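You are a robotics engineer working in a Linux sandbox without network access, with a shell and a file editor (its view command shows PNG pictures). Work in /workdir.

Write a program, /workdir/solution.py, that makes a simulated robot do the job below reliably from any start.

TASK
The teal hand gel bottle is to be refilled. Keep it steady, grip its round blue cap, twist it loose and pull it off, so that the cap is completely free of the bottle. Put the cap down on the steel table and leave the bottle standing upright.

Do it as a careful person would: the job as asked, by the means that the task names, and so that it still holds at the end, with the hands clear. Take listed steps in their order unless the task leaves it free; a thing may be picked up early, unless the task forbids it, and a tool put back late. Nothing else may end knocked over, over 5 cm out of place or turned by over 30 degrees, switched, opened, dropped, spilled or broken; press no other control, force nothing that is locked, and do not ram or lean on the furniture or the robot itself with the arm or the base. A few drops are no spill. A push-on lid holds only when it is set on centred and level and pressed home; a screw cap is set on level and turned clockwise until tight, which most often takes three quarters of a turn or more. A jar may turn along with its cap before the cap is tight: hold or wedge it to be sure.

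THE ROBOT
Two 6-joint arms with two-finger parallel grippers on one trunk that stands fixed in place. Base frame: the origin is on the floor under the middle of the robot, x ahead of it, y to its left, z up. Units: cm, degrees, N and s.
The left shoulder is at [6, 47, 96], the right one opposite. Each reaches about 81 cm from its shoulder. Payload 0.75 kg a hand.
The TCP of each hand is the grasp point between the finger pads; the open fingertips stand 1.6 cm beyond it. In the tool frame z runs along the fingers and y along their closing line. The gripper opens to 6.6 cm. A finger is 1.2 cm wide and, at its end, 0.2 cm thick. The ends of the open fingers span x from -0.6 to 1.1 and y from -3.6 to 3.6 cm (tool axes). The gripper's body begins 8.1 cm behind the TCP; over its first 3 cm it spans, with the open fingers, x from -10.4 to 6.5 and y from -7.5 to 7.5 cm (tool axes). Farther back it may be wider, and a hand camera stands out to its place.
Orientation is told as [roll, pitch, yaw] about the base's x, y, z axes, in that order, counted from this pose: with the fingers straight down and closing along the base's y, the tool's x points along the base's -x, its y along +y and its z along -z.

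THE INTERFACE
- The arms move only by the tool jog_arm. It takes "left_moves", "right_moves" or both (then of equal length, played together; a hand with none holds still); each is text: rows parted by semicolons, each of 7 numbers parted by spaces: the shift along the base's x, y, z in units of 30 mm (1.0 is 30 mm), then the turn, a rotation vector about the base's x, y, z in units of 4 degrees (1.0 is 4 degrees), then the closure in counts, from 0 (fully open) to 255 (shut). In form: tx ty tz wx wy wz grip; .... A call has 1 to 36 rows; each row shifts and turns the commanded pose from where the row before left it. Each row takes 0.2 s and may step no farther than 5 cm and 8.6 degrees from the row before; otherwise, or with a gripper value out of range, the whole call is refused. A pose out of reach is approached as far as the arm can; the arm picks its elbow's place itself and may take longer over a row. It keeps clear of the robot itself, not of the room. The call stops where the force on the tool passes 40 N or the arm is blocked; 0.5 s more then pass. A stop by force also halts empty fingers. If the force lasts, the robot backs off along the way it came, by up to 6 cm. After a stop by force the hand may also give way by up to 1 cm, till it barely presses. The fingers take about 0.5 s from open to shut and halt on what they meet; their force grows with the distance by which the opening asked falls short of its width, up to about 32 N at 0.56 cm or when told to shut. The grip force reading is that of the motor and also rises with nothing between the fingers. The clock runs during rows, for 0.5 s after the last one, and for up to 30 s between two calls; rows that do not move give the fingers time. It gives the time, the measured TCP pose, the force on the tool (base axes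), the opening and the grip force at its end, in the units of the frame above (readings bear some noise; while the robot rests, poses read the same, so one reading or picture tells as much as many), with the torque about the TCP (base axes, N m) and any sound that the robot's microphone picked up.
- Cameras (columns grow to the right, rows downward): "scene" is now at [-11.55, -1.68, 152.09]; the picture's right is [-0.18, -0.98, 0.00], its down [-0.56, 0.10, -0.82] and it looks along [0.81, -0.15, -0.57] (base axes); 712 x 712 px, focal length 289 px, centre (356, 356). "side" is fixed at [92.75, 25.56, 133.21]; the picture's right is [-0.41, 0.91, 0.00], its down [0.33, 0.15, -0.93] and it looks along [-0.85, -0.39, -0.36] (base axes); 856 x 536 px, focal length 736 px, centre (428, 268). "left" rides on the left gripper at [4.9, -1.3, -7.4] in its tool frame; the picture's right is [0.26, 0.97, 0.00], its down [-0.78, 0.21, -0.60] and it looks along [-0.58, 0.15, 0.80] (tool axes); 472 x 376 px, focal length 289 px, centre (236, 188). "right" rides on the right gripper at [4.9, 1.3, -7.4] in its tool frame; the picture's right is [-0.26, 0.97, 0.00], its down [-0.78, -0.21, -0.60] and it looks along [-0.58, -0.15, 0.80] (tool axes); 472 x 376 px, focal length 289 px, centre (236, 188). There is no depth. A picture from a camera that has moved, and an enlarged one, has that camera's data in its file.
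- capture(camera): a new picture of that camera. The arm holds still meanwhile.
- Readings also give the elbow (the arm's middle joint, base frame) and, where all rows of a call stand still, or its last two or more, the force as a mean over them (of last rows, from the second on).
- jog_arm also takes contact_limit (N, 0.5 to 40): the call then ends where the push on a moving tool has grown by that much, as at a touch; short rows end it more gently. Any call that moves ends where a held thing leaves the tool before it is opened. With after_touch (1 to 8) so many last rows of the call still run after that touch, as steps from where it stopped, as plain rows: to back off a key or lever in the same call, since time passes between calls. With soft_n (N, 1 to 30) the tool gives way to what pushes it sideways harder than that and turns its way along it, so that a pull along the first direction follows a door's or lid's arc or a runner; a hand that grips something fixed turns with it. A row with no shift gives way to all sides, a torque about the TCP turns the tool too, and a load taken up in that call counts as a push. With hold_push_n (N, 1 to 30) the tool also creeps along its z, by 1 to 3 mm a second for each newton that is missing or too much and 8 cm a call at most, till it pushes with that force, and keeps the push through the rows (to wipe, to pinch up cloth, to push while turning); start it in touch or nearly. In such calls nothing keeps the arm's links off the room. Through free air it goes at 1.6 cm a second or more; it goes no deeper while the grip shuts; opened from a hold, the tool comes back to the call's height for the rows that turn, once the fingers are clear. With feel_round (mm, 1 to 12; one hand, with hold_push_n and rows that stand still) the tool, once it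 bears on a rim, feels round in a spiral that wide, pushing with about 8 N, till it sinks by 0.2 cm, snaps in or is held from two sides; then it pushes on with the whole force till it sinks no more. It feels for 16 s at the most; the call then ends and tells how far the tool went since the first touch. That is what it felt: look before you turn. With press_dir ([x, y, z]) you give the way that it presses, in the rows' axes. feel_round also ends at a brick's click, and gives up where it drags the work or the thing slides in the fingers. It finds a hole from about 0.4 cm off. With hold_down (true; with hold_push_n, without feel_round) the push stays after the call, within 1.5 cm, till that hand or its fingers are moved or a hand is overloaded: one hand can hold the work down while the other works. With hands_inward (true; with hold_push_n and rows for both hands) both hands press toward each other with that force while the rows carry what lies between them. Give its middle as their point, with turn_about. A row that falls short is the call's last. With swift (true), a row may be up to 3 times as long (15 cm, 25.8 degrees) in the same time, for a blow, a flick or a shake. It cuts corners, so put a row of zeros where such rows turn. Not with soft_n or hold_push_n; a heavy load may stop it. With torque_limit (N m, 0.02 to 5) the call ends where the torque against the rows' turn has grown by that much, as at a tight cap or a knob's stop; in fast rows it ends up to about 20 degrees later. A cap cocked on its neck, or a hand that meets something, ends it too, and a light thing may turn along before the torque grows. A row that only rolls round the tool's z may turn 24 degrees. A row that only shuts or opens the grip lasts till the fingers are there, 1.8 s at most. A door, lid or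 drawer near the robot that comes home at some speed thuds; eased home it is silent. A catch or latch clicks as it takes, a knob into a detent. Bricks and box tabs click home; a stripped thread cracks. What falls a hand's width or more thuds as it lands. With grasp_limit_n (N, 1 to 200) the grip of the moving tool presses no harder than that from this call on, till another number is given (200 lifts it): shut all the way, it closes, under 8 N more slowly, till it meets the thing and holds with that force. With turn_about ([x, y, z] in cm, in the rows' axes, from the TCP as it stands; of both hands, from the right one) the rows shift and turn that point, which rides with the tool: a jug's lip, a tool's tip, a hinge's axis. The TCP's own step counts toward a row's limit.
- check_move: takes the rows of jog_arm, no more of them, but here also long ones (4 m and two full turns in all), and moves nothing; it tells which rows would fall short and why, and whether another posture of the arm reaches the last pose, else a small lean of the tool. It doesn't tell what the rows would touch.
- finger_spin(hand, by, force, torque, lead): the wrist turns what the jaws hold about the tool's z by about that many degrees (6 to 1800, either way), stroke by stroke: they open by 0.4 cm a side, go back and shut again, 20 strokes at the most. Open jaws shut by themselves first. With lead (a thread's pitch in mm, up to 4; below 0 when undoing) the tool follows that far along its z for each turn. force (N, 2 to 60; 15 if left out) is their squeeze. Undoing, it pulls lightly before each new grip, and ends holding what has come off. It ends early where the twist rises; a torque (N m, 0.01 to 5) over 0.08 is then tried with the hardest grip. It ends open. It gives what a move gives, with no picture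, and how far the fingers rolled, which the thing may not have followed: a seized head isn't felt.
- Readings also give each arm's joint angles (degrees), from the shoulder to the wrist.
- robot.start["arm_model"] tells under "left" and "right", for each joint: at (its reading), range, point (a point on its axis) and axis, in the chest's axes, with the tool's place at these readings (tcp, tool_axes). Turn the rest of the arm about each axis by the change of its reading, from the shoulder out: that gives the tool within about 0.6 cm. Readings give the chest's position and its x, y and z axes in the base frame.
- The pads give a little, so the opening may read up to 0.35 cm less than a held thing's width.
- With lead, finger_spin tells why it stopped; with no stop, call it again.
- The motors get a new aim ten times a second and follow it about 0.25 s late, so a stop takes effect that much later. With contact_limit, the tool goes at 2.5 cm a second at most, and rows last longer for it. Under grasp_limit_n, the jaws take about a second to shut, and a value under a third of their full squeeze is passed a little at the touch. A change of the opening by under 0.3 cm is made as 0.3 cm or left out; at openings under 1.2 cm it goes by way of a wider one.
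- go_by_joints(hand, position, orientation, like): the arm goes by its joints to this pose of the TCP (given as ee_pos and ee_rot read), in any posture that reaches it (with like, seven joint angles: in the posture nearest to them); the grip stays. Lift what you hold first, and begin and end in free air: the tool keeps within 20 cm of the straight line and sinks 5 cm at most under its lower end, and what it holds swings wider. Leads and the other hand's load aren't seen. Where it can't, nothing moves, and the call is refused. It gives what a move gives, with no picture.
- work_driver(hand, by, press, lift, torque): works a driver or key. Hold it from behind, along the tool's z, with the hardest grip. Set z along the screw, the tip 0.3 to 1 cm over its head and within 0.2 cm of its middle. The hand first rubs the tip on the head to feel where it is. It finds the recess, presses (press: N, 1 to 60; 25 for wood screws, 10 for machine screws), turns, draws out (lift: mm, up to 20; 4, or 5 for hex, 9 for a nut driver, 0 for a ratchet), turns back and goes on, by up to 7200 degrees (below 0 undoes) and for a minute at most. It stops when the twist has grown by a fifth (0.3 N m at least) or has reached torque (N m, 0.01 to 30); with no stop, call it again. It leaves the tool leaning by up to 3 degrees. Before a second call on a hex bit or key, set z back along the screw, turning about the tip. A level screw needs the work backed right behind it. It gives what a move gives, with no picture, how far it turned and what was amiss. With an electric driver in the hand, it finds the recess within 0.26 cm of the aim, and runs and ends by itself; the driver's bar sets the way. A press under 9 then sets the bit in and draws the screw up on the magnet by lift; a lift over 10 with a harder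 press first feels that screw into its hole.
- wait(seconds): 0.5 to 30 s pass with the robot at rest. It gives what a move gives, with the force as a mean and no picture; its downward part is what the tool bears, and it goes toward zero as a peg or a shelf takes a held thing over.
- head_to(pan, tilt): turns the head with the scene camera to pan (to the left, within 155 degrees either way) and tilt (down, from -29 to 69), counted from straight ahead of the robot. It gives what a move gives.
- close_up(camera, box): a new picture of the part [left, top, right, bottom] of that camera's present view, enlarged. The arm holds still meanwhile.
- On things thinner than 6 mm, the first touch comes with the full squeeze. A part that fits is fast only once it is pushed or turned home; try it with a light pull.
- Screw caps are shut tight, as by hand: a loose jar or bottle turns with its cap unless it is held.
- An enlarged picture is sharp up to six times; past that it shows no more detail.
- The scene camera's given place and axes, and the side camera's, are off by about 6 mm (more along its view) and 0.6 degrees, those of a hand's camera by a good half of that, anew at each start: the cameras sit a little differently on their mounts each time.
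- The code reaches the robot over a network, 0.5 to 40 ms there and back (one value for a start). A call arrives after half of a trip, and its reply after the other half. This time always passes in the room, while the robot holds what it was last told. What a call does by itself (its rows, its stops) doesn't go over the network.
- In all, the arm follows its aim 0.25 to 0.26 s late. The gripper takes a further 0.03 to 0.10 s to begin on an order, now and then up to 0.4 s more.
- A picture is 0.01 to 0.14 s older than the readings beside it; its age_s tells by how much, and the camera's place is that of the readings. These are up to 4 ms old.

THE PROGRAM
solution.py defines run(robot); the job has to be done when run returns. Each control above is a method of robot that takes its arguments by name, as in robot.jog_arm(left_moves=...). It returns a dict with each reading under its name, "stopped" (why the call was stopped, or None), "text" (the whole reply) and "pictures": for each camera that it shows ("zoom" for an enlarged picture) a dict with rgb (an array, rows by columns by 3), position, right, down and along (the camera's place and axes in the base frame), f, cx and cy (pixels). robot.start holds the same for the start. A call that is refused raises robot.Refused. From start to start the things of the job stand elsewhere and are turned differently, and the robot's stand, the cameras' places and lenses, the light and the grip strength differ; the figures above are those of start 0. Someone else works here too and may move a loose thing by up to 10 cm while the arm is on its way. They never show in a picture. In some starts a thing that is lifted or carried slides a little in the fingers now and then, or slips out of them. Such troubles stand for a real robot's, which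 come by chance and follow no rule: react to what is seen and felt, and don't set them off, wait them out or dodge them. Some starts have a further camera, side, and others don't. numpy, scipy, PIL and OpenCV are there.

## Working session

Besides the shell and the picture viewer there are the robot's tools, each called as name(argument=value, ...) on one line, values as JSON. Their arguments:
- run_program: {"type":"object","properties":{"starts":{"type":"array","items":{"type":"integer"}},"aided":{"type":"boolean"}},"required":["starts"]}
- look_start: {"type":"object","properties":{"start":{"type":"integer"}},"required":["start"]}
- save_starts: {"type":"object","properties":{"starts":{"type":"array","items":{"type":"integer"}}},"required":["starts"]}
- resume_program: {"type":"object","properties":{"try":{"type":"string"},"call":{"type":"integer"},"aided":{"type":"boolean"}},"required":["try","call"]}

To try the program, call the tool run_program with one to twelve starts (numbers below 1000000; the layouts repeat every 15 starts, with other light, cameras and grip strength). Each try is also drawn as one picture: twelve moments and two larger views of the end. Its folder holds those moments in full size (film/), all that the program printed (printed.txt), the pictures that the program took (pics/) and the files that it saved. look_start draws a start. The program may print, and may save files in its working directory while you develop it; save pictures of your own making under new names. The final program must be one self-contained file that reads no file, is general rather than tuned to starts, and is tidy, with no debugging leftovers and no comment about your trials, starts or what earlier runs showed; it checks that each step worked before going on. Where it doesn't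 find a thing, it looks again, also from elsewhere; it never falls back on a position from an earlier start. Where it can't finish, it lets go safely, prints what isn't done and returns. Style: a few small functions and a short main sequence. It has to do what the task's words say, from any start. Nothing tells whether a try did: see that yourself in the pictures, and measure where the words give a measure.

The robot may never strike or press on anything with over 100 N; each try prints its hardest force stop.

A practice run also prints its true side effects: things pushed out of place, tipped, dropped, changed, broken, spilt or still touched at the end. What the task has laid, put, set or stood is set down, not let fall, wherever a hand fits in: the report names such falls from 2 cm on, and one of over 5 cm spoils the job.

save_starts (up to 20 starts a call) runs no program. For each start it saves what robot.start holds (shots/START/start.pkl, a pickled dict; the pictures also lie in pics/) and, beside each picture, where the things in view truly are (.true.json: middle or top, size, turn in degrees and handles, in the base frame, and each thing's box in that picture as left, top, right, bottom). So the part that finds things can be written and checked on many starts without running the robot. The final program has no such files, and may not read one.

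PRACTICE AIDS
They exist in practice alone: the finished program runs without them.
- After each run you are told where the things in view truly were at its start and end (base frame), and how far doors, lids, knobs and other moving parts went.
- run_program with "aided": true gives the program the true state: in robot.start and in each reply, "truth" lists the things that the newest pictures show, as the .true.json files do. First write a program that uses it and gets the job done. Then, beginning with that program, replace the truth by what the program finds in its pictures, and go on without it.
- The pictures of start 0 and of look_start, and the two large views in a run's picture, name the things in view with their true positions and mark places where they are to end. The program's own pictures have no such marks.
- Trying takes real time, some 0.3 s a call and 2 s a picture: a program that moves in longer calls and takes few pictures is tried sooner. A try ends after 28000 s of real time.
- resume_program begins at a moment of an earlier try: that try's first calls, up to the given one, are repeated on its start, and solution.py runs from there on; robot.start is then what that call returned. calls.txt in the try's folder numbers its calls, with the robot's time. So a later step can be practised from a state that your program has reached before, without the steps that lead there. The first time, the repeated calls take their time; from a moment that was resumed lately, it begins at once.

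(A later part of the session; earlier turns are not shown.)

```bash
cd /workdir && cat dev/build.sh dev/wrap.py dev/show.sh dev/exp.sh dev/mont.py; ls runs dev; bash dev/show.sh 014_start0 220
```

```text
cd /workdir; cat dev/p1_head.py dev/p2_vision.py dev/p3_hand.py dev/p4_job.py > dev/sv.py
if [ "$1" = clean ]; then cp dev/sv.py solution.py; else cat dev/sv.py dev/wrap.py > solution.py; echo 'print("."*1500)' | sed 's/^/def _pad(): /' >> solution.py; cat >> solution.py <<'F'
_run2=run
def run(robot):
    try: _run2(robot)
    finally: print(' '*3000)
F
fi
python3 -c "import solution"


# ---- development logging
import sys as _sys, time as _time
np.set_printoptions(precision=2, suppress=True, linewidth=220)
def _hr(e):
    A=Rotation.from_euler('xyz',e,degrees=True).as_matrix()@FINGERS_DOWN
    return np.degrees([np.arctan2(-A[0,1],A[1,1]),np.arccos(-A[2,2]),np.arcsin(A[2,1])]).round().astype(int)
class _Log:
    def __init__(s, robot): s._r, s.start, s.Refused, s.n = robot, robot.start, robot.Refused, 0
    def __getattr__(s, name):
        def call(**kw):
            f=_sys._getframe(1); names=[]
            while f and f.f_code.co_name not in ('_run','run'): names.append(f.f_code.co_name); f=f.f_back
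            s.n+=1
            try: r=getattr(s._r,name)(**kw)
            except Exception as e: print(s.n,name,'REFUSED',e); raise
            if name in ('jog_arm','go_by_joints'):
                h=kw.get('hand') or ('left' if 'left_moves' in kw else 'right'); o='right' if h=='left' else 'left'
                F=np.array(r[h+'_contact_force']).round().astype(int); t=''
                if 'truth' in r:
                    d={x['name']:x for x in r['truth']}
                    t=' | '.join((f"{d[k]['centre']} {d[k]['yaw']:.0f} {d[k]['tilt']}" if k!='lid' or d[k]['centre'][2]<100.9 or d[k]['centre'][2]>102 else f"{d[k]['centre'][2]} {d[k]['yaw']:.0f}") for k in('hand gel bottle','lid') if k in d)
                extra=[l for l in r['text'].split('head pan')[-1].split('\n')[1:] if l and not l.startswith(('stopped','force stops')) and 'stopped in' not in l and 'so far' not in l]
                print(f"{s.n} {r['time']:.0f}s {'<'.join([n for n in names if n not in('jog','play')][:2])} {h[0].upper()} {np.array(r[h+'_ee_pos'])} r{_hr(r[h+'_ee_rot'])} q{np.array(r[h+'_joint angles'][3:]).round().astype(int)} F{F} w{r[h+'_gripper_width']:.2f} o{r[o+'_ee_pos'][2]:.2f} w{r[o+'_gripper_width']:.2f} F{r[o+'_contact_force'][2]:.0f} {t}",*(['STOP',r['stopped']] if r['stopped'] else []),*extra)
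            return r
        return call
_fo=fit_outline
def fit_outline(pic,mask,profile,top):
    t,sh=_fo(pic,mask,profile,top); print('   fit','cap' if len(profile)==3 else 'body',t,round(float(sh),2)); return t,sh
_sw=sweep
def sweep(t,c,tilt,h):
    r=_sw(t,c,tilt,h); print('   SWEEP',t.side,'d',t.distance(c).round(),'tilt',round(tilt),r-t.heading(c),'holder',h.facing().round()); return r
_run=run
def run(robot): _run(_Log(robot))
grep -v '^ *$' /workdir/runs/$1/printed.txt | grep -v '^  File\|^    \S' | sed 's/\[ */[/g; s/  */ /g' | cut -c1-${2:-220}
cd /workdir; cat dev/p1_head.py dev/p2_vision.py dev/p3_hand.py dev/p4_job.py $1 dev/wrap.py > solution.py
cat >> solution.py <<'F'
_run2=run
def run(robot):
    try: _run2(robot)
    finally: print(' '*3000)
F
python3 -c "import solution"
import sys, cv2, numpy as np
# usage: mont.py cols height files...
cols,H=int(sys.argv[1]),int(sys.argv[2]); ims=[]
for f in sys.argv[3:]:
    im=cv2.imread(f); im=cv2.resize(im,(int(im.shape[1]*H/im.shape[0]),H),interpolation=cv2.INTER_AREA)
    cv2.putText(im,'/'.join(f.split('/')[-3:]).replace('pics/','')[-26:-4],(3,14),0,.45,(0,255,255),1); ims.append(im)
rows=[np.hstack(ims[k:k+cols]) for k in range(0,len(ims),cols)]
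W=max(r.shape[1] for r in rows)
cv2.imwrite('/tmp/a.png',np.vstack([cv2.copyMakeBorder(r,0,0,0,W-r.shape[1],0) for r in rows]))
dev:
build.sh
e1.py
e2.py
e3.py
e4.py
e5.py
exp.sh
fingerfit.py
lib.py
map0.py
mont.py
old
p1_head.py
p2_vision.py
p3_hand.py
p4_job.py
show.sh
sv.py
t1.py
t2.py
t3.py
t4.py
t5.py
t6.py
vis0.py
vis1.py
wrap.py
x0.py
x1.py
x2.py
x3.py
x4.py
x5.py

runs:
002_start3
003_start3
004_start3
005_start3
007_start0
007_start10
007_start12
007_start13
007_start2
007_start25
007_start27
007_start28
007_start4
007_start5
007_start7
007_start9
008_start0
009_start0
010_start0
010_start12
011_start0
012_start0
012_start12
013_start0
014_start0
014_start12
014_start14
014_start4
1 2s swing_to<withdraw<survey L [27.95 46.89 115.7 ] r[0 1 0] q[94 0 110 0] F[13 -2 10] w6.60 o112.18 w6.60 F1 [50.4, -4.3, 95.8] -51 0 | 101.1 -51
2 4s swing_to<withdraw<survey R [27.92 -46.86 115.7 ] r[0 1 0] q[94 0 110 0] F[12 2 8] w6.60 o115.66 w6.60 F10 [50.4, -4.3, 95.8] -51 0
 fit body [50.13 -5.38 102.78] 0.94
 fit body [49.76 -5.45 102.79] 0.58
6 9s swing_to<hold_bottle L [43.78 11.54 110.04] r[-70 82 0] q[111 -74 -42 62] F[1 -2 6] w6.60 o115.64 w6.60 F5 [50.4, -4.3, 95.8] -51 0 | 101.1 -51
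7 10s move_to<hold_bottle L [44.36 9.78 102.21] r[-70 82 0] q[114 -60 -46 43] F[3 -2 6] w6.60 o115.63 w6.60 F4 [50.4, -4.3, 95.8] -51 0 | 101.1 -51
 fit cap [48.61 -4.96 103.24] 0.87
9 12s move_to<hold_bottle L [46.21 0.92 101.82] r[-70 81 0] q[97 -58 -37 47] F[-12 12 2] w6.60 o115.63 w6.60 F4 [50.4, -4.3, 95.8] -51 0 | 101.1 -51
10 13s move_to<hold_bottle L [46.57 0.61 102.5 ] r[-70 81 0] q[96 -60 -36 49] F[-15 12 0] w6.60 o115.62 w6.60 F4 [50.4, -4.3, 95.8] -51 0 | 101.1 -51
 fit cap [48.84 -4.85 102.77] 0.8
12 14s move_to<hold_bottle L [48.89 -4.7 101.71] r[-70 81 0] q[80 -64 -31 56] F[-15 15 1] w6.60 o115.62 w6.60 F3 [50.4, -4.3, 95.8] -51 0 | 101.1 -51
 fit cap [48.89 -4.58 102.46] 0.63
14 15s move_to<hold_bottle L [49.1 -4.89 101.22] r[-70 82 0] q[80 -62 -31 53] F[2 -4 6] w6.60 o115.62 w6.60 F3 [50.4, -4.3, 95.8] -51 0 | 101.1 -51
15 16s move_to<hold_bottle L [48.77 -4.63 100.42] r[-70 81 0] q[82 -60 -32 51] F[3 -4 6] w6.60 o115.62 w6.60 F3 [50.4, -4.3, 95.8] -51 0 | 101.1 -51
16 21s press<hold_bottle L [48.75 -4.26 98.23] r[-70 83 0] q[84 -52 -36 42] F[4 -6 12] w6.60 o115.63 w6.60 F2 [50.3, -4.3, 95.8] -51 0 | 101.1 -51
17 26s press<hold_bottle L [48.81 -4.14 98.23] r[-70 86 0] q[85 -48 -39 38] F[4 -3 21] w6.34 o115.64 w6.60 F2 [50.3, -4.3, 95.8] -51 0 | 101.2 -51
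18 28s swing_to<reach_for<twist_off R [43.81 -13.7 111.27] r[53 49 0] q[94 20 41 -27] F[-10 -9 -4] w6.60 o98.24 w6.34 F22 [50.3, -4.3, 95.8] -51 0 | 101.1 -51
19 30s move_to<reach_for<twist_off R [45.8 -10.74 106.71] r[53 50 0] q[94 22 32 -29] F[3 0 7] w6.60 o98.24 w6.34 F22 [50.3, -4.3, 95.8] -51 0 | 101.1 -51
 fit cap [50.31 -4.99 102.74] 0.9
 SWEEP right d 61.0 tilt 51 [-31. 40.] holder -70.0
21 32s move_to<grip_cap<twist_off R [50.25 -5.03 103.61] r[13 50 0] q[71 -42 49 58] F[-12 -18 -5] w6.60 o98.24 w6.34 F22 [50.3, -4.3, 95.8] -51 0 | 101.1 -51
22 32s move_to<grip_cap<twist_off R [50.48 -4.82 104.44] r[13 51 0] q[69 -41 50 57] F[-14 -18 -7] w6.60 o98.24 w6.34 F22 [50.3, -4.3, 95.8] -51 0 | 101.1 -51
 fit cap [50.2 -4.47 101.72] 0.96
24 34s move_to<grip_cap<twist_off R [50.48 -4.49 102.3 ] r[12 51 0] q[71 -43 48 61] F[2 3 6] w6.60 o98.24 w6.34 F21 [50.3, -4.3, 95.8] -51 0 | 101.1 -51
25 35s move_to<grip_cap<twist_off R [50.38 -4.44 101.76] r[12 51 0] q[72 -44 47 62] F[2 4 7] w6.60 o98.24 w6.34 F22 [50.3, -4.3, 95.8] -51 0 | 101.1 -51
26 36s grip<grip_cap<twist_off R [50.39 -4.43 101.67] r[12 51 0] q[72 -44 47 62] F[-2 -2 6] w2.73 o98.23 w6.34 F21 [50.3, -4.3, 95.8] -51 0 | 101.1 -51
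27 39s twist_off R [50.53 -4.31 102.59] r[83 52 -2] q[66 47 54 -70] F[-10 -4 2] w2.67 o98.26 w6.34 F21 [50.2, -4.4, 95.8] -51 1 | 101.2 16
28 42s press<twist_off R [50.52 -4.2 102.68] r[84 49 1] q[61 44 59 -65] F[-24 -13 -14] w2.66 o98.26 w6.34 F22 [50.2, -4.4, 95.8] -51 1 | 101.3 17
29 42s grip<twist_off R [50.54 -4.12 102.9 ] r[84 50 1] q[61 44 59 -65] F[-12 -8 -7] w6.55 o98.23 w6.34 F23 [50.2, -4.3, 95.8] -51 0 | 101.2 17
30 46s move_to<grip_cap<twist_off R [50.2 -4.65 104.53] r[13 51 -2] q[68 -43 51 58] F[-12 -19 -5] w6.55 o98.23 w6.34 F23 [50.2, -4.3, 95.8] -51 0 | 101.2 17
31 46s move_to<grip_cap<twist_off R [50.39 -4.37 103.97] r[12 52 -2] q[68 -44 50 60] F[1 2 7] w6.55 o98.23 w6.34 F22 [50.2, -4.3, 95.8] -51 0 | 101.2 17
 fit cap [48.74 -4.35 102.13] 0.54
33 48s move_to<grip_cap<twist_off R [49.03 -4.21 100.88] r[12 51 -2] q[74 -47 48 65] F[8 12 4] w6.55 o98.23 w6.34 F22 [50.2, -4.3, 95.8] -51 0 | 101.2 17
34 49s move_to<grip_cap<twist_off R [48.86 -4.33 100.72] r[12 50 -3] q[74 -47 49 64] F[1 0 -7] w6.55 o98.23 w6.34 F22 [50.2, -4.3, 95.8] -51 0 | 101.2 17
35 50s move_to<grip_cap<twist_off R [48.85 -4.3 101.69] r[12 50 -3] q[72 -45 51 62] F[1 -2 -9] w6.55 o98.23 w6.34 F23 [50.2, -4.3, 95.8] -51 0 | 101.2 17
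36 50s move_to<grip_cap<twist_off R [48.89 -4.2 102.15] r[12 50 -3] q[71 -45 51 61] F[-1 -1 -8] w6.55 o98.23 w6.34 F22 [50.2, -4.3, 95.8] -51 0 | 101.2 17
37 52s grip<grip_cap<twist_off R [49.03 -4.65 102.21] r[12 49 -3] q[71 -44 52 61] F[0 -2 -2] w2.86 o98.23 w6.33 F22 [50.2, -4.3, 95.8] -51 0 | 101.2 18
38 55s twist_off R [50.16 -5.74 103.3 ] r[82 50 -2] q[68 44 55 -67] F[-13 -12 -11] w2.85 o98.27 w6.33 F21 [50.1, -4.4, 95.8] -51 1 | 101.3 90
39 58s press<twist_off R [50.14 -5.75 103.32] r[82 49 -1] q[68 44 56 -67] F[-13 -16 -14] w2.85 o98.27 w6.33 F22 [50.1, -4.4, 95.8] -51 1 | 101.3 90
40 59s grip<twist_off R [49.01 -4.43 103.95] r[83 51 0] q[67 45 56 -66] F[-9 -7 -7] w6.60 o98.24 w6.31 F22 [50.1, -4.4, 95.8] -51 0 | 101.3 90
41 62s move_to<grip_cap<twist_off R [48.68 -4.41 104.76] r[13 51 -2] q[71 -44 51 60] F[-11 -19 -5] w6.60 o98.24 w6.31 F22 [50.1, -4.4, 95.8] -51 0 | 101.3 90
42 62s move_to<grip_cap<twist_off R [48.91 -4.26 104.39] r[12 51 -1] q[70 -44 51 61] F[2 2 6] w6.60 o98.24 w6.31 F22 [50.1, -4.4, 95.8] -51 0 | 101.3 90
 fit cap [49.98 -4.57 101.77] 0.93
44 64s move_to<grip_cap<twist_off R [49.95 -4.34 101.73] r[13 52 -1] q[73 -46 47 63] F[1 4 7] w6.60 o98.23 w6.31 F21 [50.1, -4.4, 95.8] -51 0 | 101.3 90
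45 65s grip<grip_cap<twist_off R [50.12 -4.51 101.62] r[13 51 -2] q[73 -46 47 63] F[-1 1 5] w2.77 o98.24 w6.31 F22 [50.1, -4.4, 95.8] -51 0 | 101.3 94
46 68s twist_off R [50.43 -4.53 102.56] r[83 53 -3] q[68 49 53 -73] F[-10 -5 2] w2.77 o98.26 w6.31 F22 [50.1, -4.4, 95.8] -51 0 | 101.4 167
47 71s press<twist_off R [50.38 -4.46 102.62] r[84 50 -1] q[64 45 57 -68] F[-22 -14 -14] w2.77 o98.27 w6.31 F23 [50.1, -4.4, 95.8] -51 0 | 101.4 167
48 72s grip<twist_off R [50.43 -4.37 102.92] r[84 50 0] q[63 45 57 -67] F[-10 -6 -6] w6.58 o98.25 w6.31 F23 [50.1, -4.4, 95.8] -51 0 | 101.4 167
49 75s move_to<grip_cap<twist_off R [49.89 -4.55 104.57] r[13 51 -2] q[68 -43 51 58] F[-12 -18 -6] w6.58 o98.25 w6.31 F23 [50.1, -4.4, 95.8] -51 0 | 101.4 167
50 76s move_to<grip_cap<twist_off R [50.07 -4.35 104.04] r[12 52 -1] q[69 -44 50 60] F[2 3 7] w6.58 o98.25 w6.31 F23 [50.1, -4.4, 95.8] -51 0 | 101.4 167
 fit cap [49.97 -4.63 101.92] 0.92
52 77s move_to<grip_cap<twist_off R [50.08 -4.48 101.92] r[12 52 -2] q[72 -46 47 63] F[2 4 7] w6.58 o98.25 w6.31 F22 [50.1, -4.4, 95.8] -51 0 | 101.4 167
53 79s grip<grip_cap<twist_off R [50.14 -4.55 101.81] r[12 52 -2] q[73 -47 47 64] F[3 7 9] w2.77 o98.25 w6.31 F23 [50.1, -4.4, 95.8] -51 0 | 101.4 168
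54 82s twist_off R [50.35 -4.62 102.76] r[83 53 -2] q[69 49 52 -72] F[-11 -4 3] w2.77 o98.26 w6.31 F21 [50.1, -4.4, 95.8] -51 0 | 101.5 -120
55 84s press<twist_off R [50.38 -4.49 104.92] r[84 51 -1] q[62 45 58 -66] F[-20 -11 -6] w2.77 o98.25 w6.30 F24 [50.1, -4.4, 95.8] -51 0 | [50.1, -4.4, 103.6] -119 3
56 86s grip<withdraw L [48.57 -4.25 98.02] r[-70 87 1] q[85 -46 -40 37] F[2 -1 24] w6.61 o105.00 w2.77 F-6 [50.1, -4.4, 95.8] -51 0 | [50.1, -4.4, 103.7] -119 3
57 87s move_to<withdraw L [48.41 -4.17 98.08] r[-70 84 1] q[85 -50 -37 40] F[5 -6 8] w6.61 o105.02 w2.77 F-5 [50.0, -4.3, 95.8] -51 0 | [50.2, -4.4, 103.7] -119 3
58 89s move_to<withdraw L [48.33 -4.12 98.14] r[-70 81 0] q[85 -56 -34 46] F[-3 4 -1] w6.61 o105.04 w2.77 F-4 [49.9, -4.1, 95.8] -51 1 | [50.2, -4.4, 103.7] -119 3
59 90s move_to<withdraw L [48.77 -4.11 99.42] r[-69 85 -1] q[84 -51 -36 42] F[-3 2 -3] w6.60 o105.05 w2.77 F-3 [50.0, -4.1, 95.8] -50 0 | [50.2, -4.4, 103.7] -119 3
60 92s move_to<withdraw L [48.69 -4.28 100.12] r[-69 84 -1] q[84 -52 -35 45] F[1 1 -10] w6.60 o105.05 w2.77 F-3 [50.0, -4.1, 95.8] -50 0 | [50.2, -4.4, 103.7] -119 3
61 93s withdraw L [45.45 4.43 103.67] r[-69 85 -1] q[105 -53 -43 42] F[14 -13 -6] w6.60 o105.05 w2.77 F-2 [50.0, -4.1, 95.8] -50 0 | [50.2, -4.4, 103.7] -119 3
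62 95s withdraw L [45.44 4.38 111.3 ] r[-70 85 -1] q[98 -69 -36 62] F[0 0 -10] w6.60 o105.05 w2.77 F-3 [50.0, -4.1, 95.8] -50 0 | [50.2, -4.4, 103.7] -119 3
63 98s swing_to<withdraw L [27.82 46.99 115.21] r[0 2 0] q[95 0 110 0] F[3 -1 -6] w6.60 o105.03 w2.77 F-2 [50.0, -4.1, 95.8] -50 0 | [50.2, -4.4, 103.7] -119 3
SPOT [38.5 0. 92.49]
64 100s move_to R [39.12 0.55 105.66] r[56 43 0] q[79 0 41 -1] F[10 13 0] w2.77 o115.32 w6.60 F-5 [51.0, -3.9, 95.8] -45 0 | [39.0, 0.4, 104.7] -148 6
65 102s move_to<set_down R [38.28 -0.3 97.6 ] r[55 45 -1] q[94 -1 23 0] F[2 1 7] w2.77 o115.36 w6.60 F-4 [51.0, -3.9, 95.8] -45 0 | [38.1, -0.3, 96.6] -148 4
66 103s move_to<set_down R [38.59 0.12 95.37] r[55 45 -1] q[95 -1 20 1] F[3 3 7] w2.77 o115.34 w6.60 F-3 [51.0, -3.9, 95.8] -45 0 | [38.3, 0.1, 94.4] -148 4
67 108s press<set_down R [38.43 -0.07 92.18] r[55 46 -1] q[98 -2 13 2] F[-1 1 10] w2.77 o115.43 w6.60 F-2 [51.0, -3.9, 95.8] -45 0 | [38.1, 0.0, 91.2] -147 4
68 109s grip<set_down R [38.72 -0.27 92.25] r[55 46 0] q[98 -2 13 2] F[2 -1 2] w6.55 o115.45 w6.60 F-1 [51.0, -3.9, 95.8] -45 0 | [38.0, -0.2, 90.8] -148 0
69 111s move_to<withdraw<survey R [38.24 -0.56 92.27] r[55 43 -1] q[97 -3 18 3] F[0 -1 -9] w6.58 o115.47 w6.60 F-1 [51.0, -3.9, 95.8] -45 0 | [38.0, -0.2, 90.8] -148 0
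70 112s move_to<withdraw<survey R [38.52 0.03 94.95] r[55 43 -1] q[93 -2 23 2] F[-1 -1 -10] w6.58 o115.48 w6.60 F-0 [51.0, -3.9, 95.8] -45 0 | [38.0, -0.2, 90.8] -148 0
71 114s withdraw<survey R [35.42 -4.54 104.05] r[55 44 -1] q[98 -2 32 2] F[10 14 0] w6.58 o115.50 w6.60 F-0 [51.0, -3.9, 95.8] -45 0 | [38.0, -0.2, 90.8] -148 0
72 115s withdraw<survey R [35.37 -4.58 111.2 ] r[55 43 -1] q[86 -1 47 1] F[0 0 -11] w6.58 o115.51 w6.60 F-0 [51.0, -3.9, 95.8] -45 0 | [38.0, -0.2, 90.8] -148 0
73 117s swing_to<withdraw<survey R [27.94 -46.96 115.71] r[0 1 0] q[94 0 110 0] F[11 2 9] w6.58 o115.52 w6.60 F1 [51.0, -3.9, 95.8] -45 0
 fit body [51.13 -5.01 102.37] 0.97
 fit body [50.32 -5.06 102.75] 0.61
(array([50.32, -5.06, 102.75]), array([37.41, -1.28, 92.45]), np.False_)
```

```bash
cd /workdir && bash dev/show.sh 014_start12 200 | grep -v 'grip_cap\|fit cap' | head -60; echo; bash dev/show.sh 014_start4 200 | grep -v 'grip_cap\|fit cap' | head -60
```

```text
1 2s swing_to<withdraw<survey L [27.74 46.96 115.76] r[0 1 0] q[94 0 110 0] F[8 -1 8] w6.60 o115.03 w6.60 F-4 [55.2, -12.6, 95.8] -55 0 | 101.1 -55
2 4s swing_to<withdraw<survey R [27.9 -46.84 115.6 ] r[0 1 0] q[94 0 110 0] F[11 0 8] w6.60 o115.74 w6.60 F7 [55.2, -12.6, 95.8] -55 0
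 fit body [56.51 -12.12 101.35] 0.89
 fit body [55.21 -12.06 102.05] 0.67
6 8s swing_to<hold_bottle L [43.79 1.87 109. ] r[-50 86 0] q[105 0 -23 0] F[3 0 6] w6.60 o115.57 w6.60 F4 [55.2, -12.6, 95.8] -55 0 | 101.1 -55
7 10s move_to<hold_bottle L [44.81 0.42 101.34] r[-50 86 0] q[106 0 -35 0] F[2 -2 6] w6.60 o115.58 w6.60 F5 [55.2, -12.6, 95.8] -55 0 | 101.1 -55
9 11s move_to<hold_bottle L [48.66 -7.13 100.04] r[-50 86 0] q[82 5 -25 -4] F[-10 13 2] w6.60 o115.58 w6.60 F4 [55.2, -12.6, 95.8] -55 0 | 101.1 -55
11 13s move_to<hold_bottle L [54.25 -14.25 100.79] r[-50 86 0] q[42 21 -5 -21] F[-21 11 3] w6.60 o115.58 w6.60 F3 [55.2, -12.6, 95.8] -55 0 | 101.1 -55
13 14s move_to<hold_bottle L [54.68 -13.63 99.29] r[-50 85 0] q[44 9 -7 -9] F[11 -10 2] w6.60 o115.58 w6.60 F4 [55.2, -12.6, 95.8] -55 0 | 101.1 -55
14 15s move_to<hold_bottle L [54.62 -13.46 98.41] r[-50 84 0] q[45 9 -7 -9] F[20 -19 -6] w6.60 o115.58 w6.60 F3 [55.2, -12.6, 95.8] -55 0 | 101.1 -55
15 16s move_to<hold_bottle L [54.6 -13.41 99.19] r[-50 83 0] q[45 13 -4 -13] F[-1 -1 -7] w6.60 o115.59 w6.60 F2 [55.2, -12.6, 95.8] -55 0 | 101.1 -55
16 17s move_to<hold_bottle L [54.72 -13.43 100.25] r[-50 83 0] q[44 17 -3 -17] F[-1 0 -7] w6.60 o115.59 w6.60 F3 [55.2, -12.6, 95.8] -55 0 | 101.1 -55
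17 22s press<hold_bottle L [54.25 -12.75 97.65] r[-50 86 0] q[51 4 -13 -4] F[2 -5 5] w6.60 o115.61 w6.60 F2 [55.2, -12.6, 95.8] -55 0 | 101.1 -55
18 28s press<hold_bottle L [53.95 -12.62 98.66] r[-50 92 0] q[53 3 -21 -3] F[1 -3 19] w5.07 o115.63 w6.60 F2 [55.0, -12.3, 95.8] -62 1 | 101.2 -62
19 30s swing_to<reach_for<twist_off R [48.25 -19.27 111.19] r[45 50 0] q[94 21 39 -28] F[-1 0 6] w6.60 o98.65 w5.07 F20 [55.0, -12.3, 95.8] -62 1 | 101.2 -62
20 31s move_to<reach_for<twist_off R [50.17 -17. 105.46] r[45 50 0] q[97 25 30 -32] F[1 0 6] w6.60 o98.65 w5.07 F19 [55.0, -12.3, 95.8] -62 1 | 101.2 -62
 SWEEP right d 60.0 tilt 51 [-3. 47.] holder -50.0
28 38s twist_off R [55.35 -12.72 102.51] r[82 52 0] q[65 50 62 -76] F[-13 -1 4] w2.79 o98.62 w5.07 F19 [54.9, -12.3, 95.8] -62 0 | 101.2 -14
29 41s press<twist_off R [55.35 -12.67 102.51] r[83 50 1] q[60 47 66 -73] F[-25 -6 -14] w2.79 o98.63 w5.07 F19 [54.9, -12.3, 95.8] -62 0 | 101.2 -13
30 42s grip<twist_off R [55.81 -13.21 102.7 ] r[82 50 2] q[60 47 66 -72] F[-10 -4 -5] w6.60 o98.62 w5.07 F20 [54.9, -12.3, 95.8] -62 0 | 101.2 -13
39 53s twist_off R [55.33 -12.65 102.52] r[81 53 -2] q[68 51 60 -78] F[-11 -1 4] w2.79 o98.63 w5.07 F18 [54.9, -12.3, 95.8] -62 0 | 101.3 36
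40 56s press<twist_off R [55.33 -12.63 102.54] r[82 50 0] q[63 48 64 -74] F[-22 -5 -13] w2.79 o98.64 w5.07 F19 [54.9, -12.3, 95.8] -62 0 | 101.3 37
41 57s grip<twist_off R [55.67 -13.01 102.66] r[82 51 0] q[63 48 64 -74] F[-5 -3 -3] w6.57 o98.62 w5.07 F20 [54.9, -12.3, 95.8] -62 0 | 101.3 37
50 67s twist_off R [55.31 -12.76 102.77] r[81 53 -2] q[67 51 60 -78] F[-13 -2 3] w2.82 o98.62 w5.07 F21 [54.9, -12.3, 95.8] -62 0 | 101.3 86
51 70s press<twist_off R [55.33 -12.72 102.81] r[83 50 0] q[62 48 65 -74] F[-26 -8 -13] w2.79 o98.63 w5.07 F19 [54.9, -12.3, 95.8] -62 0 | 101.3 87
52 71s grip<twist_off R [55.68 -12.93 103.19] r[82 51 0] q[62 48 65 -74] F[-4 -2 -2] w6.60 o98.62 w5.07 F20 [54.9, -12.3, 95.8] -62 0 | 101.3 87
61 80s twist_off R [55.2 -12.88 102.74] r[81 52 -1] q[67 50 60 -77] F[-13 -3 0] w2.82 o98.65 w5.04 F21 [54.8, -12.4, 95.8] -62 0 | 101.4 137
62 84s press<twist_off R [55.23 -12.85 102.78] r[82 50 1] q[63 48 65 -73] F[-27 -8 -14] w2.79 o98.65 w5.04 F20 [54.8, -12.4, 95.8] -62 0 | 101.4 138
63 84s grip<twist_off R [55.44 -12.93 103.1 ] r[82 51 1] q[62 48 64 -73] F[-8 -2 -4] w6.60 o98.64 w5.04 F20 [54.8, -12.4, 95.8] -62 0 | 101.4 138
74 96s twist_off R [55.16 -12.84 102.75] r[81 53 -2] q[68 52 60 -79] F[-12 1 3] w2.82 o98.65 w5.04 F21 [54.8, -12.4, 95.8] -62 0 | 101.4 -174
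75 99s press<twist_off R [55.17 -12.81 102.79] r[83 51 0] q[64 49 64 -75] F[-23 -4 -13] w2.79 o98.66 w5.04 F22 [54.8, -12.4, 95.8] -62 0 | 101.4 -172
76 100s grip<twist_off R [55.73 -13.35 103.14] r[82 51 -1] q[63 48 64 -75] F[-10 -2 -6] w6.60 o98.65 w5.04 F21 [54.8, -12.4, 95.8] -62 0 | 101.4 -173
85 110s twist_off R [55.05 -12.87 102.91] r[81 52 -2] q[67 50 61 -78] F[-12 0 0] w2.82 o98.66 w5.04 F20 [54.7, -12.4, 95.8] -62 0 | 101.5 -123
86 113s press<twist_off R [55.4 -13.14 105.47] r[82 51 -1] q[60 47 66 -72] F[-19 -7 -6] w2.82 o98.65 w5.01 F21 [54.8, -12.4, 95.8] -62 0 | [55.0, -12.7, 104.1] -123 2
87 114s grip<withdraw L [53.74 -12.66 97.11] r[-51 91 0] q[54 3 -22 -2] F[0 -1 17] w6.63 o105.59 w2.82 F-5 [54.8, -12.3, 95.8] -62 0 | [55.1, -12.7, 104.2] -124 2
88 115s move_to<withdraw L [53.78 -12.6 97.14] r[-50 89 0] q[54 4 -18 -3] F[14 -17 7] w6.60 o105.61 w2.82 F-5 [54.8, -12.3, 95.8] -62 0 | [55.1, -12.7, 104.2] -124 1
89 117s move_to<withdraw L [53.83 -12.54 97.23] r[-50 86 0] q[54 5 -14 -5] F[0 0 -1] w6.60 o105.62 w2.82 F-5 [54.7, -12.2, 95.8] -62 0 | [55.1, -12.7, 104.2] -124 1
90 118s move_to<withdraw L [53.8 -12.59 98. ] r[-51 88 0] q[54 3 -16 -2] F[10 -15 -6] w6.60 o105.63 w2.82 F-3 [54.8, -12.3, 96.6] -63 2 | [55.2, -12.7, 104.2] -124 1
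91 119s move_to<withdraw L [53.9 -12.67 98.71] r[-51 87 0] q[53 3 -14 -3] F[0 0 -12] w6.60 o105.63 w2.82 F-3 [54.8, -12.4, 97.3] -63 1 | [55.2, -12.7, 104.2] -124 1
92 120s move_to<withdraw L [54.05 -12.62 100.98] r[-50 92 0] q[52 4 -18 -4] F[4 -5 -7] w6.60 o105.64 w2.82 F-3 [55.6, -12.7, 95.8] -56 0 | [55.2, -12.7, 104.2] -124 1
93 122s withdraw L [47.54 -5.05 103.36] r[-50 93 0] q[89 3 -35 -3] F[12 -14 -4] w6.60 o105.63 w2.82 F-3 [55.6, -12.7, 95.8] -56 0 | [55.2, -12.7, 104.2] -124 1
94 124s withdraw L [47.67 -5.28 111.65] r[-50 93 0] q[83 5 -21 -4] F[0 0 -8] w6.60 o105.61 w2.82 F-2 [55.6, -12.7, 95.8] -56 0 | [55.2, -12.7, 104.2] -124 1
95 127s swing_to<withdraw L [27.83 46.94 115.7 ] r[0 1 0] q[94 0 110 0] F[8 -1 5] w6.60 o105.59 w2.82 F-2 [55.6, -12.7, 95.8] -56 0 | [55.2, -12.7, 104.2] -124 1
SPOT [45. -4. 91.75]
96 129s move_to R [45.58 -3.76 104.6 ] r[48 43 0] q[78 0 41 -1] F[6 6 -4] w2.82 o115.69 w6.60 F6 [55.6, -12.7, 95.8] -56 0 | [45.0, -3.1, 104.1] -157 6
97 131s move_to<set_down R [44.77 -4.26 97.33] r[48 45 -1] q[92 -2 23 1] F[2 0 6] w2.82 o115.67 w6.60 F5 [55.6, -12.7, 95.8] -56 0 | [44.1, -3.4, 96.8] -156 3
98 132s move_to<set_down R [45.11 -3.87 94.54] r[48 45 -1] q[93 -2 19 2] F[1 0 7] w2.82 o115.67 w6.60 F4 [55.6, -12.7, 95.8] -56 0 | [44.3, -2.9, 94.0] -156 3
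99 136s press<set_down R [44.96 -4.05 91.45] r[48 46 -1] q[96 -3 13 3] F[-3 -4 9] w2.82 o115.65 w6.60 F3 [55.6, -12.7, 95.8] -56 0 | [44.1, -3.0, 90.9] -155 3
100 137s grip<set_down R [45.73 -4.71 91.57] r[47 46 -1] q[96 -4 13 3] F[3 -5 10] w6.51 o115.65 w6.60 F3 [55.6, -12.7, 95.8] -56 0 | [44.1, -3.0, 90.8] -156 0
101 138s move_to<withdraw<survey R [44.89 -4.58 91.59] r[47 43 -1] q[95 -2 18 2] F[2 1 -7] w6.57 o115.65 w6.60 F2 [55.6, -12.7, 95.8] -56 0 | [44.1, -3.0, 90.8] -156 0
102 140s move_to<withdraw<survey R [45.36 -4.14 93.96] r[48 42 -1] q[91 -1 24 0] F[0 3 -9] w6.60 o115.65 w6.60 F2 [55.6, -12.7, 95.8] -56 0 | [44.1, -3.0, 90.8] -156 0
103 141s move_to<withdraw<survey R [45.81 -4.58 95.15] r[46 47 0] q[94 -2 18 2] F[14 14 -3] w6.60 o115.65 w6.60 F2 [55.6, -12.7, 95.8] -56 0 | [44.1, -3.0, 90.8] -156 0
104 142s withdraw<survey R [41.68 -9.21 103.19] r[46 47 0] q[102 -2 26 2] F[11 12 -1] w6.60 o115.65 w6.60 F2 [55.6, -12.7, 95.8] -56 0 | [44.1, -3.0, 90.8] -156 0
105 144s withdraw<survey R [41.7 -9.25 111.78] r[46 47 0] q[88 -1 42 1] F[0 1 -7] w6.60 o115.65 w6.60 F1 [55.6, -12.7, 95.8] -56 0 | [44.1, -3.0, 90.8] -156 0
106 146s swing_to<withdraw<survey R [27.88 -46.91 115.64] r[0 1 0] q[94 0 110 0] F[12 2 7] w6.60 o115.66 w6.60 F1 [55.6, -12.7, 95.8] -56 0
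 fit body [56.8 -12.21 101.47] 0.93
 fit body [55.67 -12.18 102.01] 0.75
(array([55.67, -12.18, 102.01]), array([44.26, -2.48, 91.71]), np.False_)

1 2s swing_to<withdraw<survey L [27.87 46.89 115.71] r[0 1 0] q[94 0 110 0] F[11 -1 8] w6.59 o112.14 w6.59 F11 [32.3, 3.3, 95.8] 58 0 | 101.1 58
2 4s swing_to<withdraw<survey R [27.76 -46.96 115.73] r[0 1 0] q[94 0 110 0] F[11 1 10] w6.59 o115.68 w6.59 F6 [32.3, 3.3, 95.8] 58 0
 fit body [31.91 2.31 101.93] 0.82
 fit body [31.6 2.18 102.04] 0.77
6 9s swing_to<hold_bottle R [32.59 -15.93 109.37] r[92 82 0] q[124 -88 -68 62] F[1 1 6] w6.59 o115.65 w6.59 F2 [32.3, 3.3, 95.8] 58 0 | 101.1 58
7 11s move_to<hold_bottle R [32.01 -13.94 101.45] r[93 82 0] q[129 -79 -67 45] F[2 -1 6] w6.59 o115.64 w6.59 F2 [32.3, 3.3, 95.8] 58 0 | 101.1 58
9 13s move_to<hold_bottle R [28.03 -2.64 100.89] r[92 81 1] q[122 -63 -52 42] F[-8 -12 2] w6.59 o115.64 w6.59 F2 [32.3, 3.3, 95.8] 58 0 | 101.1 58
11 14s move_to<hold_bottle R [28.72 3.84 101.12] r[92 81 0] q[109 -62 -46 45] F[-8 -13 2] w6.59 o115.64 w6.59 F2 [32.3, 3.3, 95.8] 58 0 | 101.1 58
13 15s move_to<hold_bottle R [28.95 4.17 100.09] r[92 81 0] q[108 -61 -46 44] F[-8 -11 4] w6.59 o115.65 w6.59 F2 [32.3, 3.3, 95.8] 58 0 | 101.1 58
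14 20s press<hold_bottle R [29.07 4.17 97.75] r[92 83 -1] q[110 -55 -50 36] F[2 3 12] w6.59 o115.64 w6.59 F1 [32.3, 3.3, 95.8] 57 0 | 101.1 57
15 25s press<hold_bottle R [29.08 4.18 97.91] r[92 85 -1] q[110 -52 -53 34] F[2 3 22] w6.26 o115.66 w6.59 F1 [32.3, 3.3, 95.8] 57 0 | 101.1 57
16 27s swing_to<reach_for<twist_off L [28.36 11.63 111.25] r[-70 39 0] q[101 13 54 -22] F[1 0 6] w6.59 o97.92 w6.26 F23 [32.3, 3.3, 95.8] 57 0 | 101.1 57
17 28s move_to<reach_for<twist_off L [29.32 8.5 105.46] r[-70 39 0] q[105 14 43 -22] F[2 -1 7] w6.59 o97.92 w6.26 F21 [32.3, 3.3, 95.8] 57 0 | 101.1 57
 SWEEP left d 51.0 tilt 39 [-50. 50.] holder 92.0
25 38s twist_off L [32.4 2.97 102.06] r[-11 40 -1] q[84 -39 63 75] F[-1 8 0] w2.84 o97.94 w6.23 F24 [32.3, 3.3, 95.8] 57 0 | 101.3 156
26 41s press<twist_off L [32.3 3.01 102.09] r[-9 38 1] q[82 -37 66 74] F[-2 15 -14] w2.84 o97.95 w6.23 F23 [32.2, 3.3, 95.8] 57 1 | 101.3 158
27 42s grip<twist_off L [32.32 3.05 102.22] r[-9 38 1] q[81 -37 67 73] F[-4 10 -7] w6.59 o97.98 w6.19 F22 [32.2, 3.3, 95.8] 57 0 | 101.3 158
33 53s twist_off L [32.31 3.01 102.11] r[-10 41 -2] q[85 -40 62 77] F[-1 10 2] w2.84 o97.99 w6.19 F24 [32.2, 3.3, 95.8] 57 0 | 101.4 -102
34 56s press<twist_off L [32.29 3.03 102.14] r[-8 39 0] q[82 -38 65 75] F[-2 16 -16] w2.81 o98.00 w6.19 F24 [32.2, 3.3, 95.8] 57 0 | 101.4 -101
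35 57s grip<twist_off L [32.27 3.03 102.31] r[-9 39 0] q[82 -38 66 74] F[-3 9 -8] w6.59 o97.99 w6.19 F24 [32.2, 3.3, 95.8] 57 0 | 101.4 -101
41 68s twist_off L [32.4 3.06 102.2 ] r[-10 41 -2] q[85 -40 62 76] F[-2 11 2] w2.81 o98.00 w6.19 F25 [32.3, 3.3, 95.8] 57 0 | 101.5 -2
42 71s press<twist_off L [32.38 2.82 104.74] r[-9 40 -1] q[79 -38 68 72] F[-5 16 -7] w2.81 o98.00 w6.19 F25 [32.3, 3.3, 95.8] 57 0 | [32.2, 3.1, 104.0] -1 2
43 72s grip<withdraw R [29.02 4.2 97.59] r[92 86 -2] q[110 -52 -54 32] F[-4 -1 22] w6.62 o104.76 w2.81 F-7 [32.2, 3.3, 95.8] 57 0 | [32.2, 3.1, 104.0] -1 2
44 73s move_to<withdraw R [28.92 4. 97.55] r[93 83 -1] q[110 -55 -51 35] F[1 3 4] w6.62 o104.82 w2.81 F-5 [32.1, 3.1, 95.8] 57 0 | [32.2, 3.1, 104.0] -1 2
45 75s move_to<withdraw R [28.91 3.89 97.66] r[93 80 2] q[109 -60 -47 43] F[1 0 -10] w6.62 o104.84 w2.81 F-5 [32.1, 2.9, 96.0] 57 4 | [32.3, 3.1, 104.1] -1 2
46 76s move_to<withdraw R [29.18 4.2 100.54] r[92 85 -1] q[109 -55 -50 37] F[1 1 -8] w6.59 o104.87 w2.81 F-3 [31.8, 2.8, 95.8] 53 0 | [32.3, 3.0, 104.1] -1 2
47 78s withdraw R [29.53 -5.19 103.65] r[92 87 -2] q[123 -63 -59 40] F[10 12 -5] w6.59 o104.87 w2.81 F-3 [31.8, 2.8, 95.8] 53 0 | [32.3, 3.0, 104.1] -1 2
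48 79s withdraw R [29.59 -5.24 111.52] r[92 86 -1] q[116 -74 -53 58] F[1 0 -9] w6.59 o104.88 w2.81 F-4 [31.8, 2.8, 95.8] 53 0 | [32.3, 3.0, 104.1] -1 2
49 84s swing_to<withdraw R [27.51 -46.98 115.51] r[0 1 0] q[95 0 110 0] F[-3 1 -10] w6.59 o104.89 w2.81 F-2 [31.8, 2.8, 95.8] 53 0 | [32.3, 3.0, 104.1] -1 2
SPOT [34.5 13. 91.74]
50 85s move_to L [34.81 12.22 105.85] r[-50 44 -1] q[109 1 35 0] F[9 -13 4] w2.81 o115.56 w6.59 F-8 [31.8, 2.8, 95.8] 53 0 | [34.8, 12.5, 105.3] -42 3
51 88s move_to<set_down L [34.43 13.36 96.17] r[-50 45 -1] q[125 7 12 -7] F[2 -3 8] w2.81 o115.60 w6.59 F-5 [31.8, 2.8, 95.8] 53 0 | [34.5, 13.7, 95.6] -42 5
52 88s move_to<set_down L [34.79 13.09 94.49] r[-50 45 -1] q[126 8 9 -8] F[2 -2 7] w2.81 o115.62 w6.59 F-4 [31.8, 2.8, 95.8] 53 0 | [34.9, 13.4, 93.9] -41 5
53 93s press<set_down L [34.61 13.21 92.35] r[-50 45 -1] q[128 16 5 -16] F[2 -2 6] w2.81 o115.68 w6.59 F-2 [31.8, 2.8, 95.8] 53 0 | [34.7, 13.5, 91.8] -41 5
54 94s grip<set_down L [34.61 13.24 92.31] r[-50 45 -1] q[128 15 5 -15] F[2 1 6] w6.59 o115.69 w6.59 F-2 [31.8, 2.8, 95.8] 53 0 | [34.6, 13.8, 90.8] -47 0
55 96s move_to<withdraw<survey L [34.28 13.47 93.55] r[-50 43 -1] q[126 6 10 -6] F[-1 1 -11] w6.59 o115.70 w6.59 F-1 [31.8, 2.8, 95.8] 53 0 | [34.6, 13.8, 90.8] -47 0
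56 97s move_to<withdraw<survey L [34.52 13.15 95.34] r[-50 43 -1] q[124 5 14 -5] F[-1 1 -10] w6.59 o115.71 w6.59 F-2 [31.8, 2.8, 95.8] 53 0 | [34.6, 13.8, 90.8] -47 0
57 98s withdraw<survey L [31.02 17.54 103.82] r[-50 44 -1] q[125 3 30 -3] F[8 -10 -1] w6.59 o115.72 w6.59 F-0 [31.8, 2.8, 95.8] 53 0 | [34.6, 13.8, 90.8] -47 0
58 100s withdraw<survey L [30.98 17.69 111.37] r[-50 44 -1] q[112 2 46 -2] F[0 -2 -9] w6.59 o115.73 w6.59 F-1 [31.8, 2.8, 95.8] 53 0 | [34.6, 13.8, 90.8] -47 0
59 102s swing_to<withdraw<survey L [27.68 46.89 115.32] r[0 2 0] q[95 0 110 0] F[-1 -1 -10] w6.59 o115.73 w6.59 F-2 [31.8, 2.8, 95.8] 53 0 | [34.6, 13.8, 90.8] -47 0
 fit body [31.32 1.74 102.11] 0.92
 fit body [31.13 1.64 102.05] 0.81
(array([31.13, 1.64, 102.05]), array([34.09, 12.7 , 91.75]), np.False_)
```

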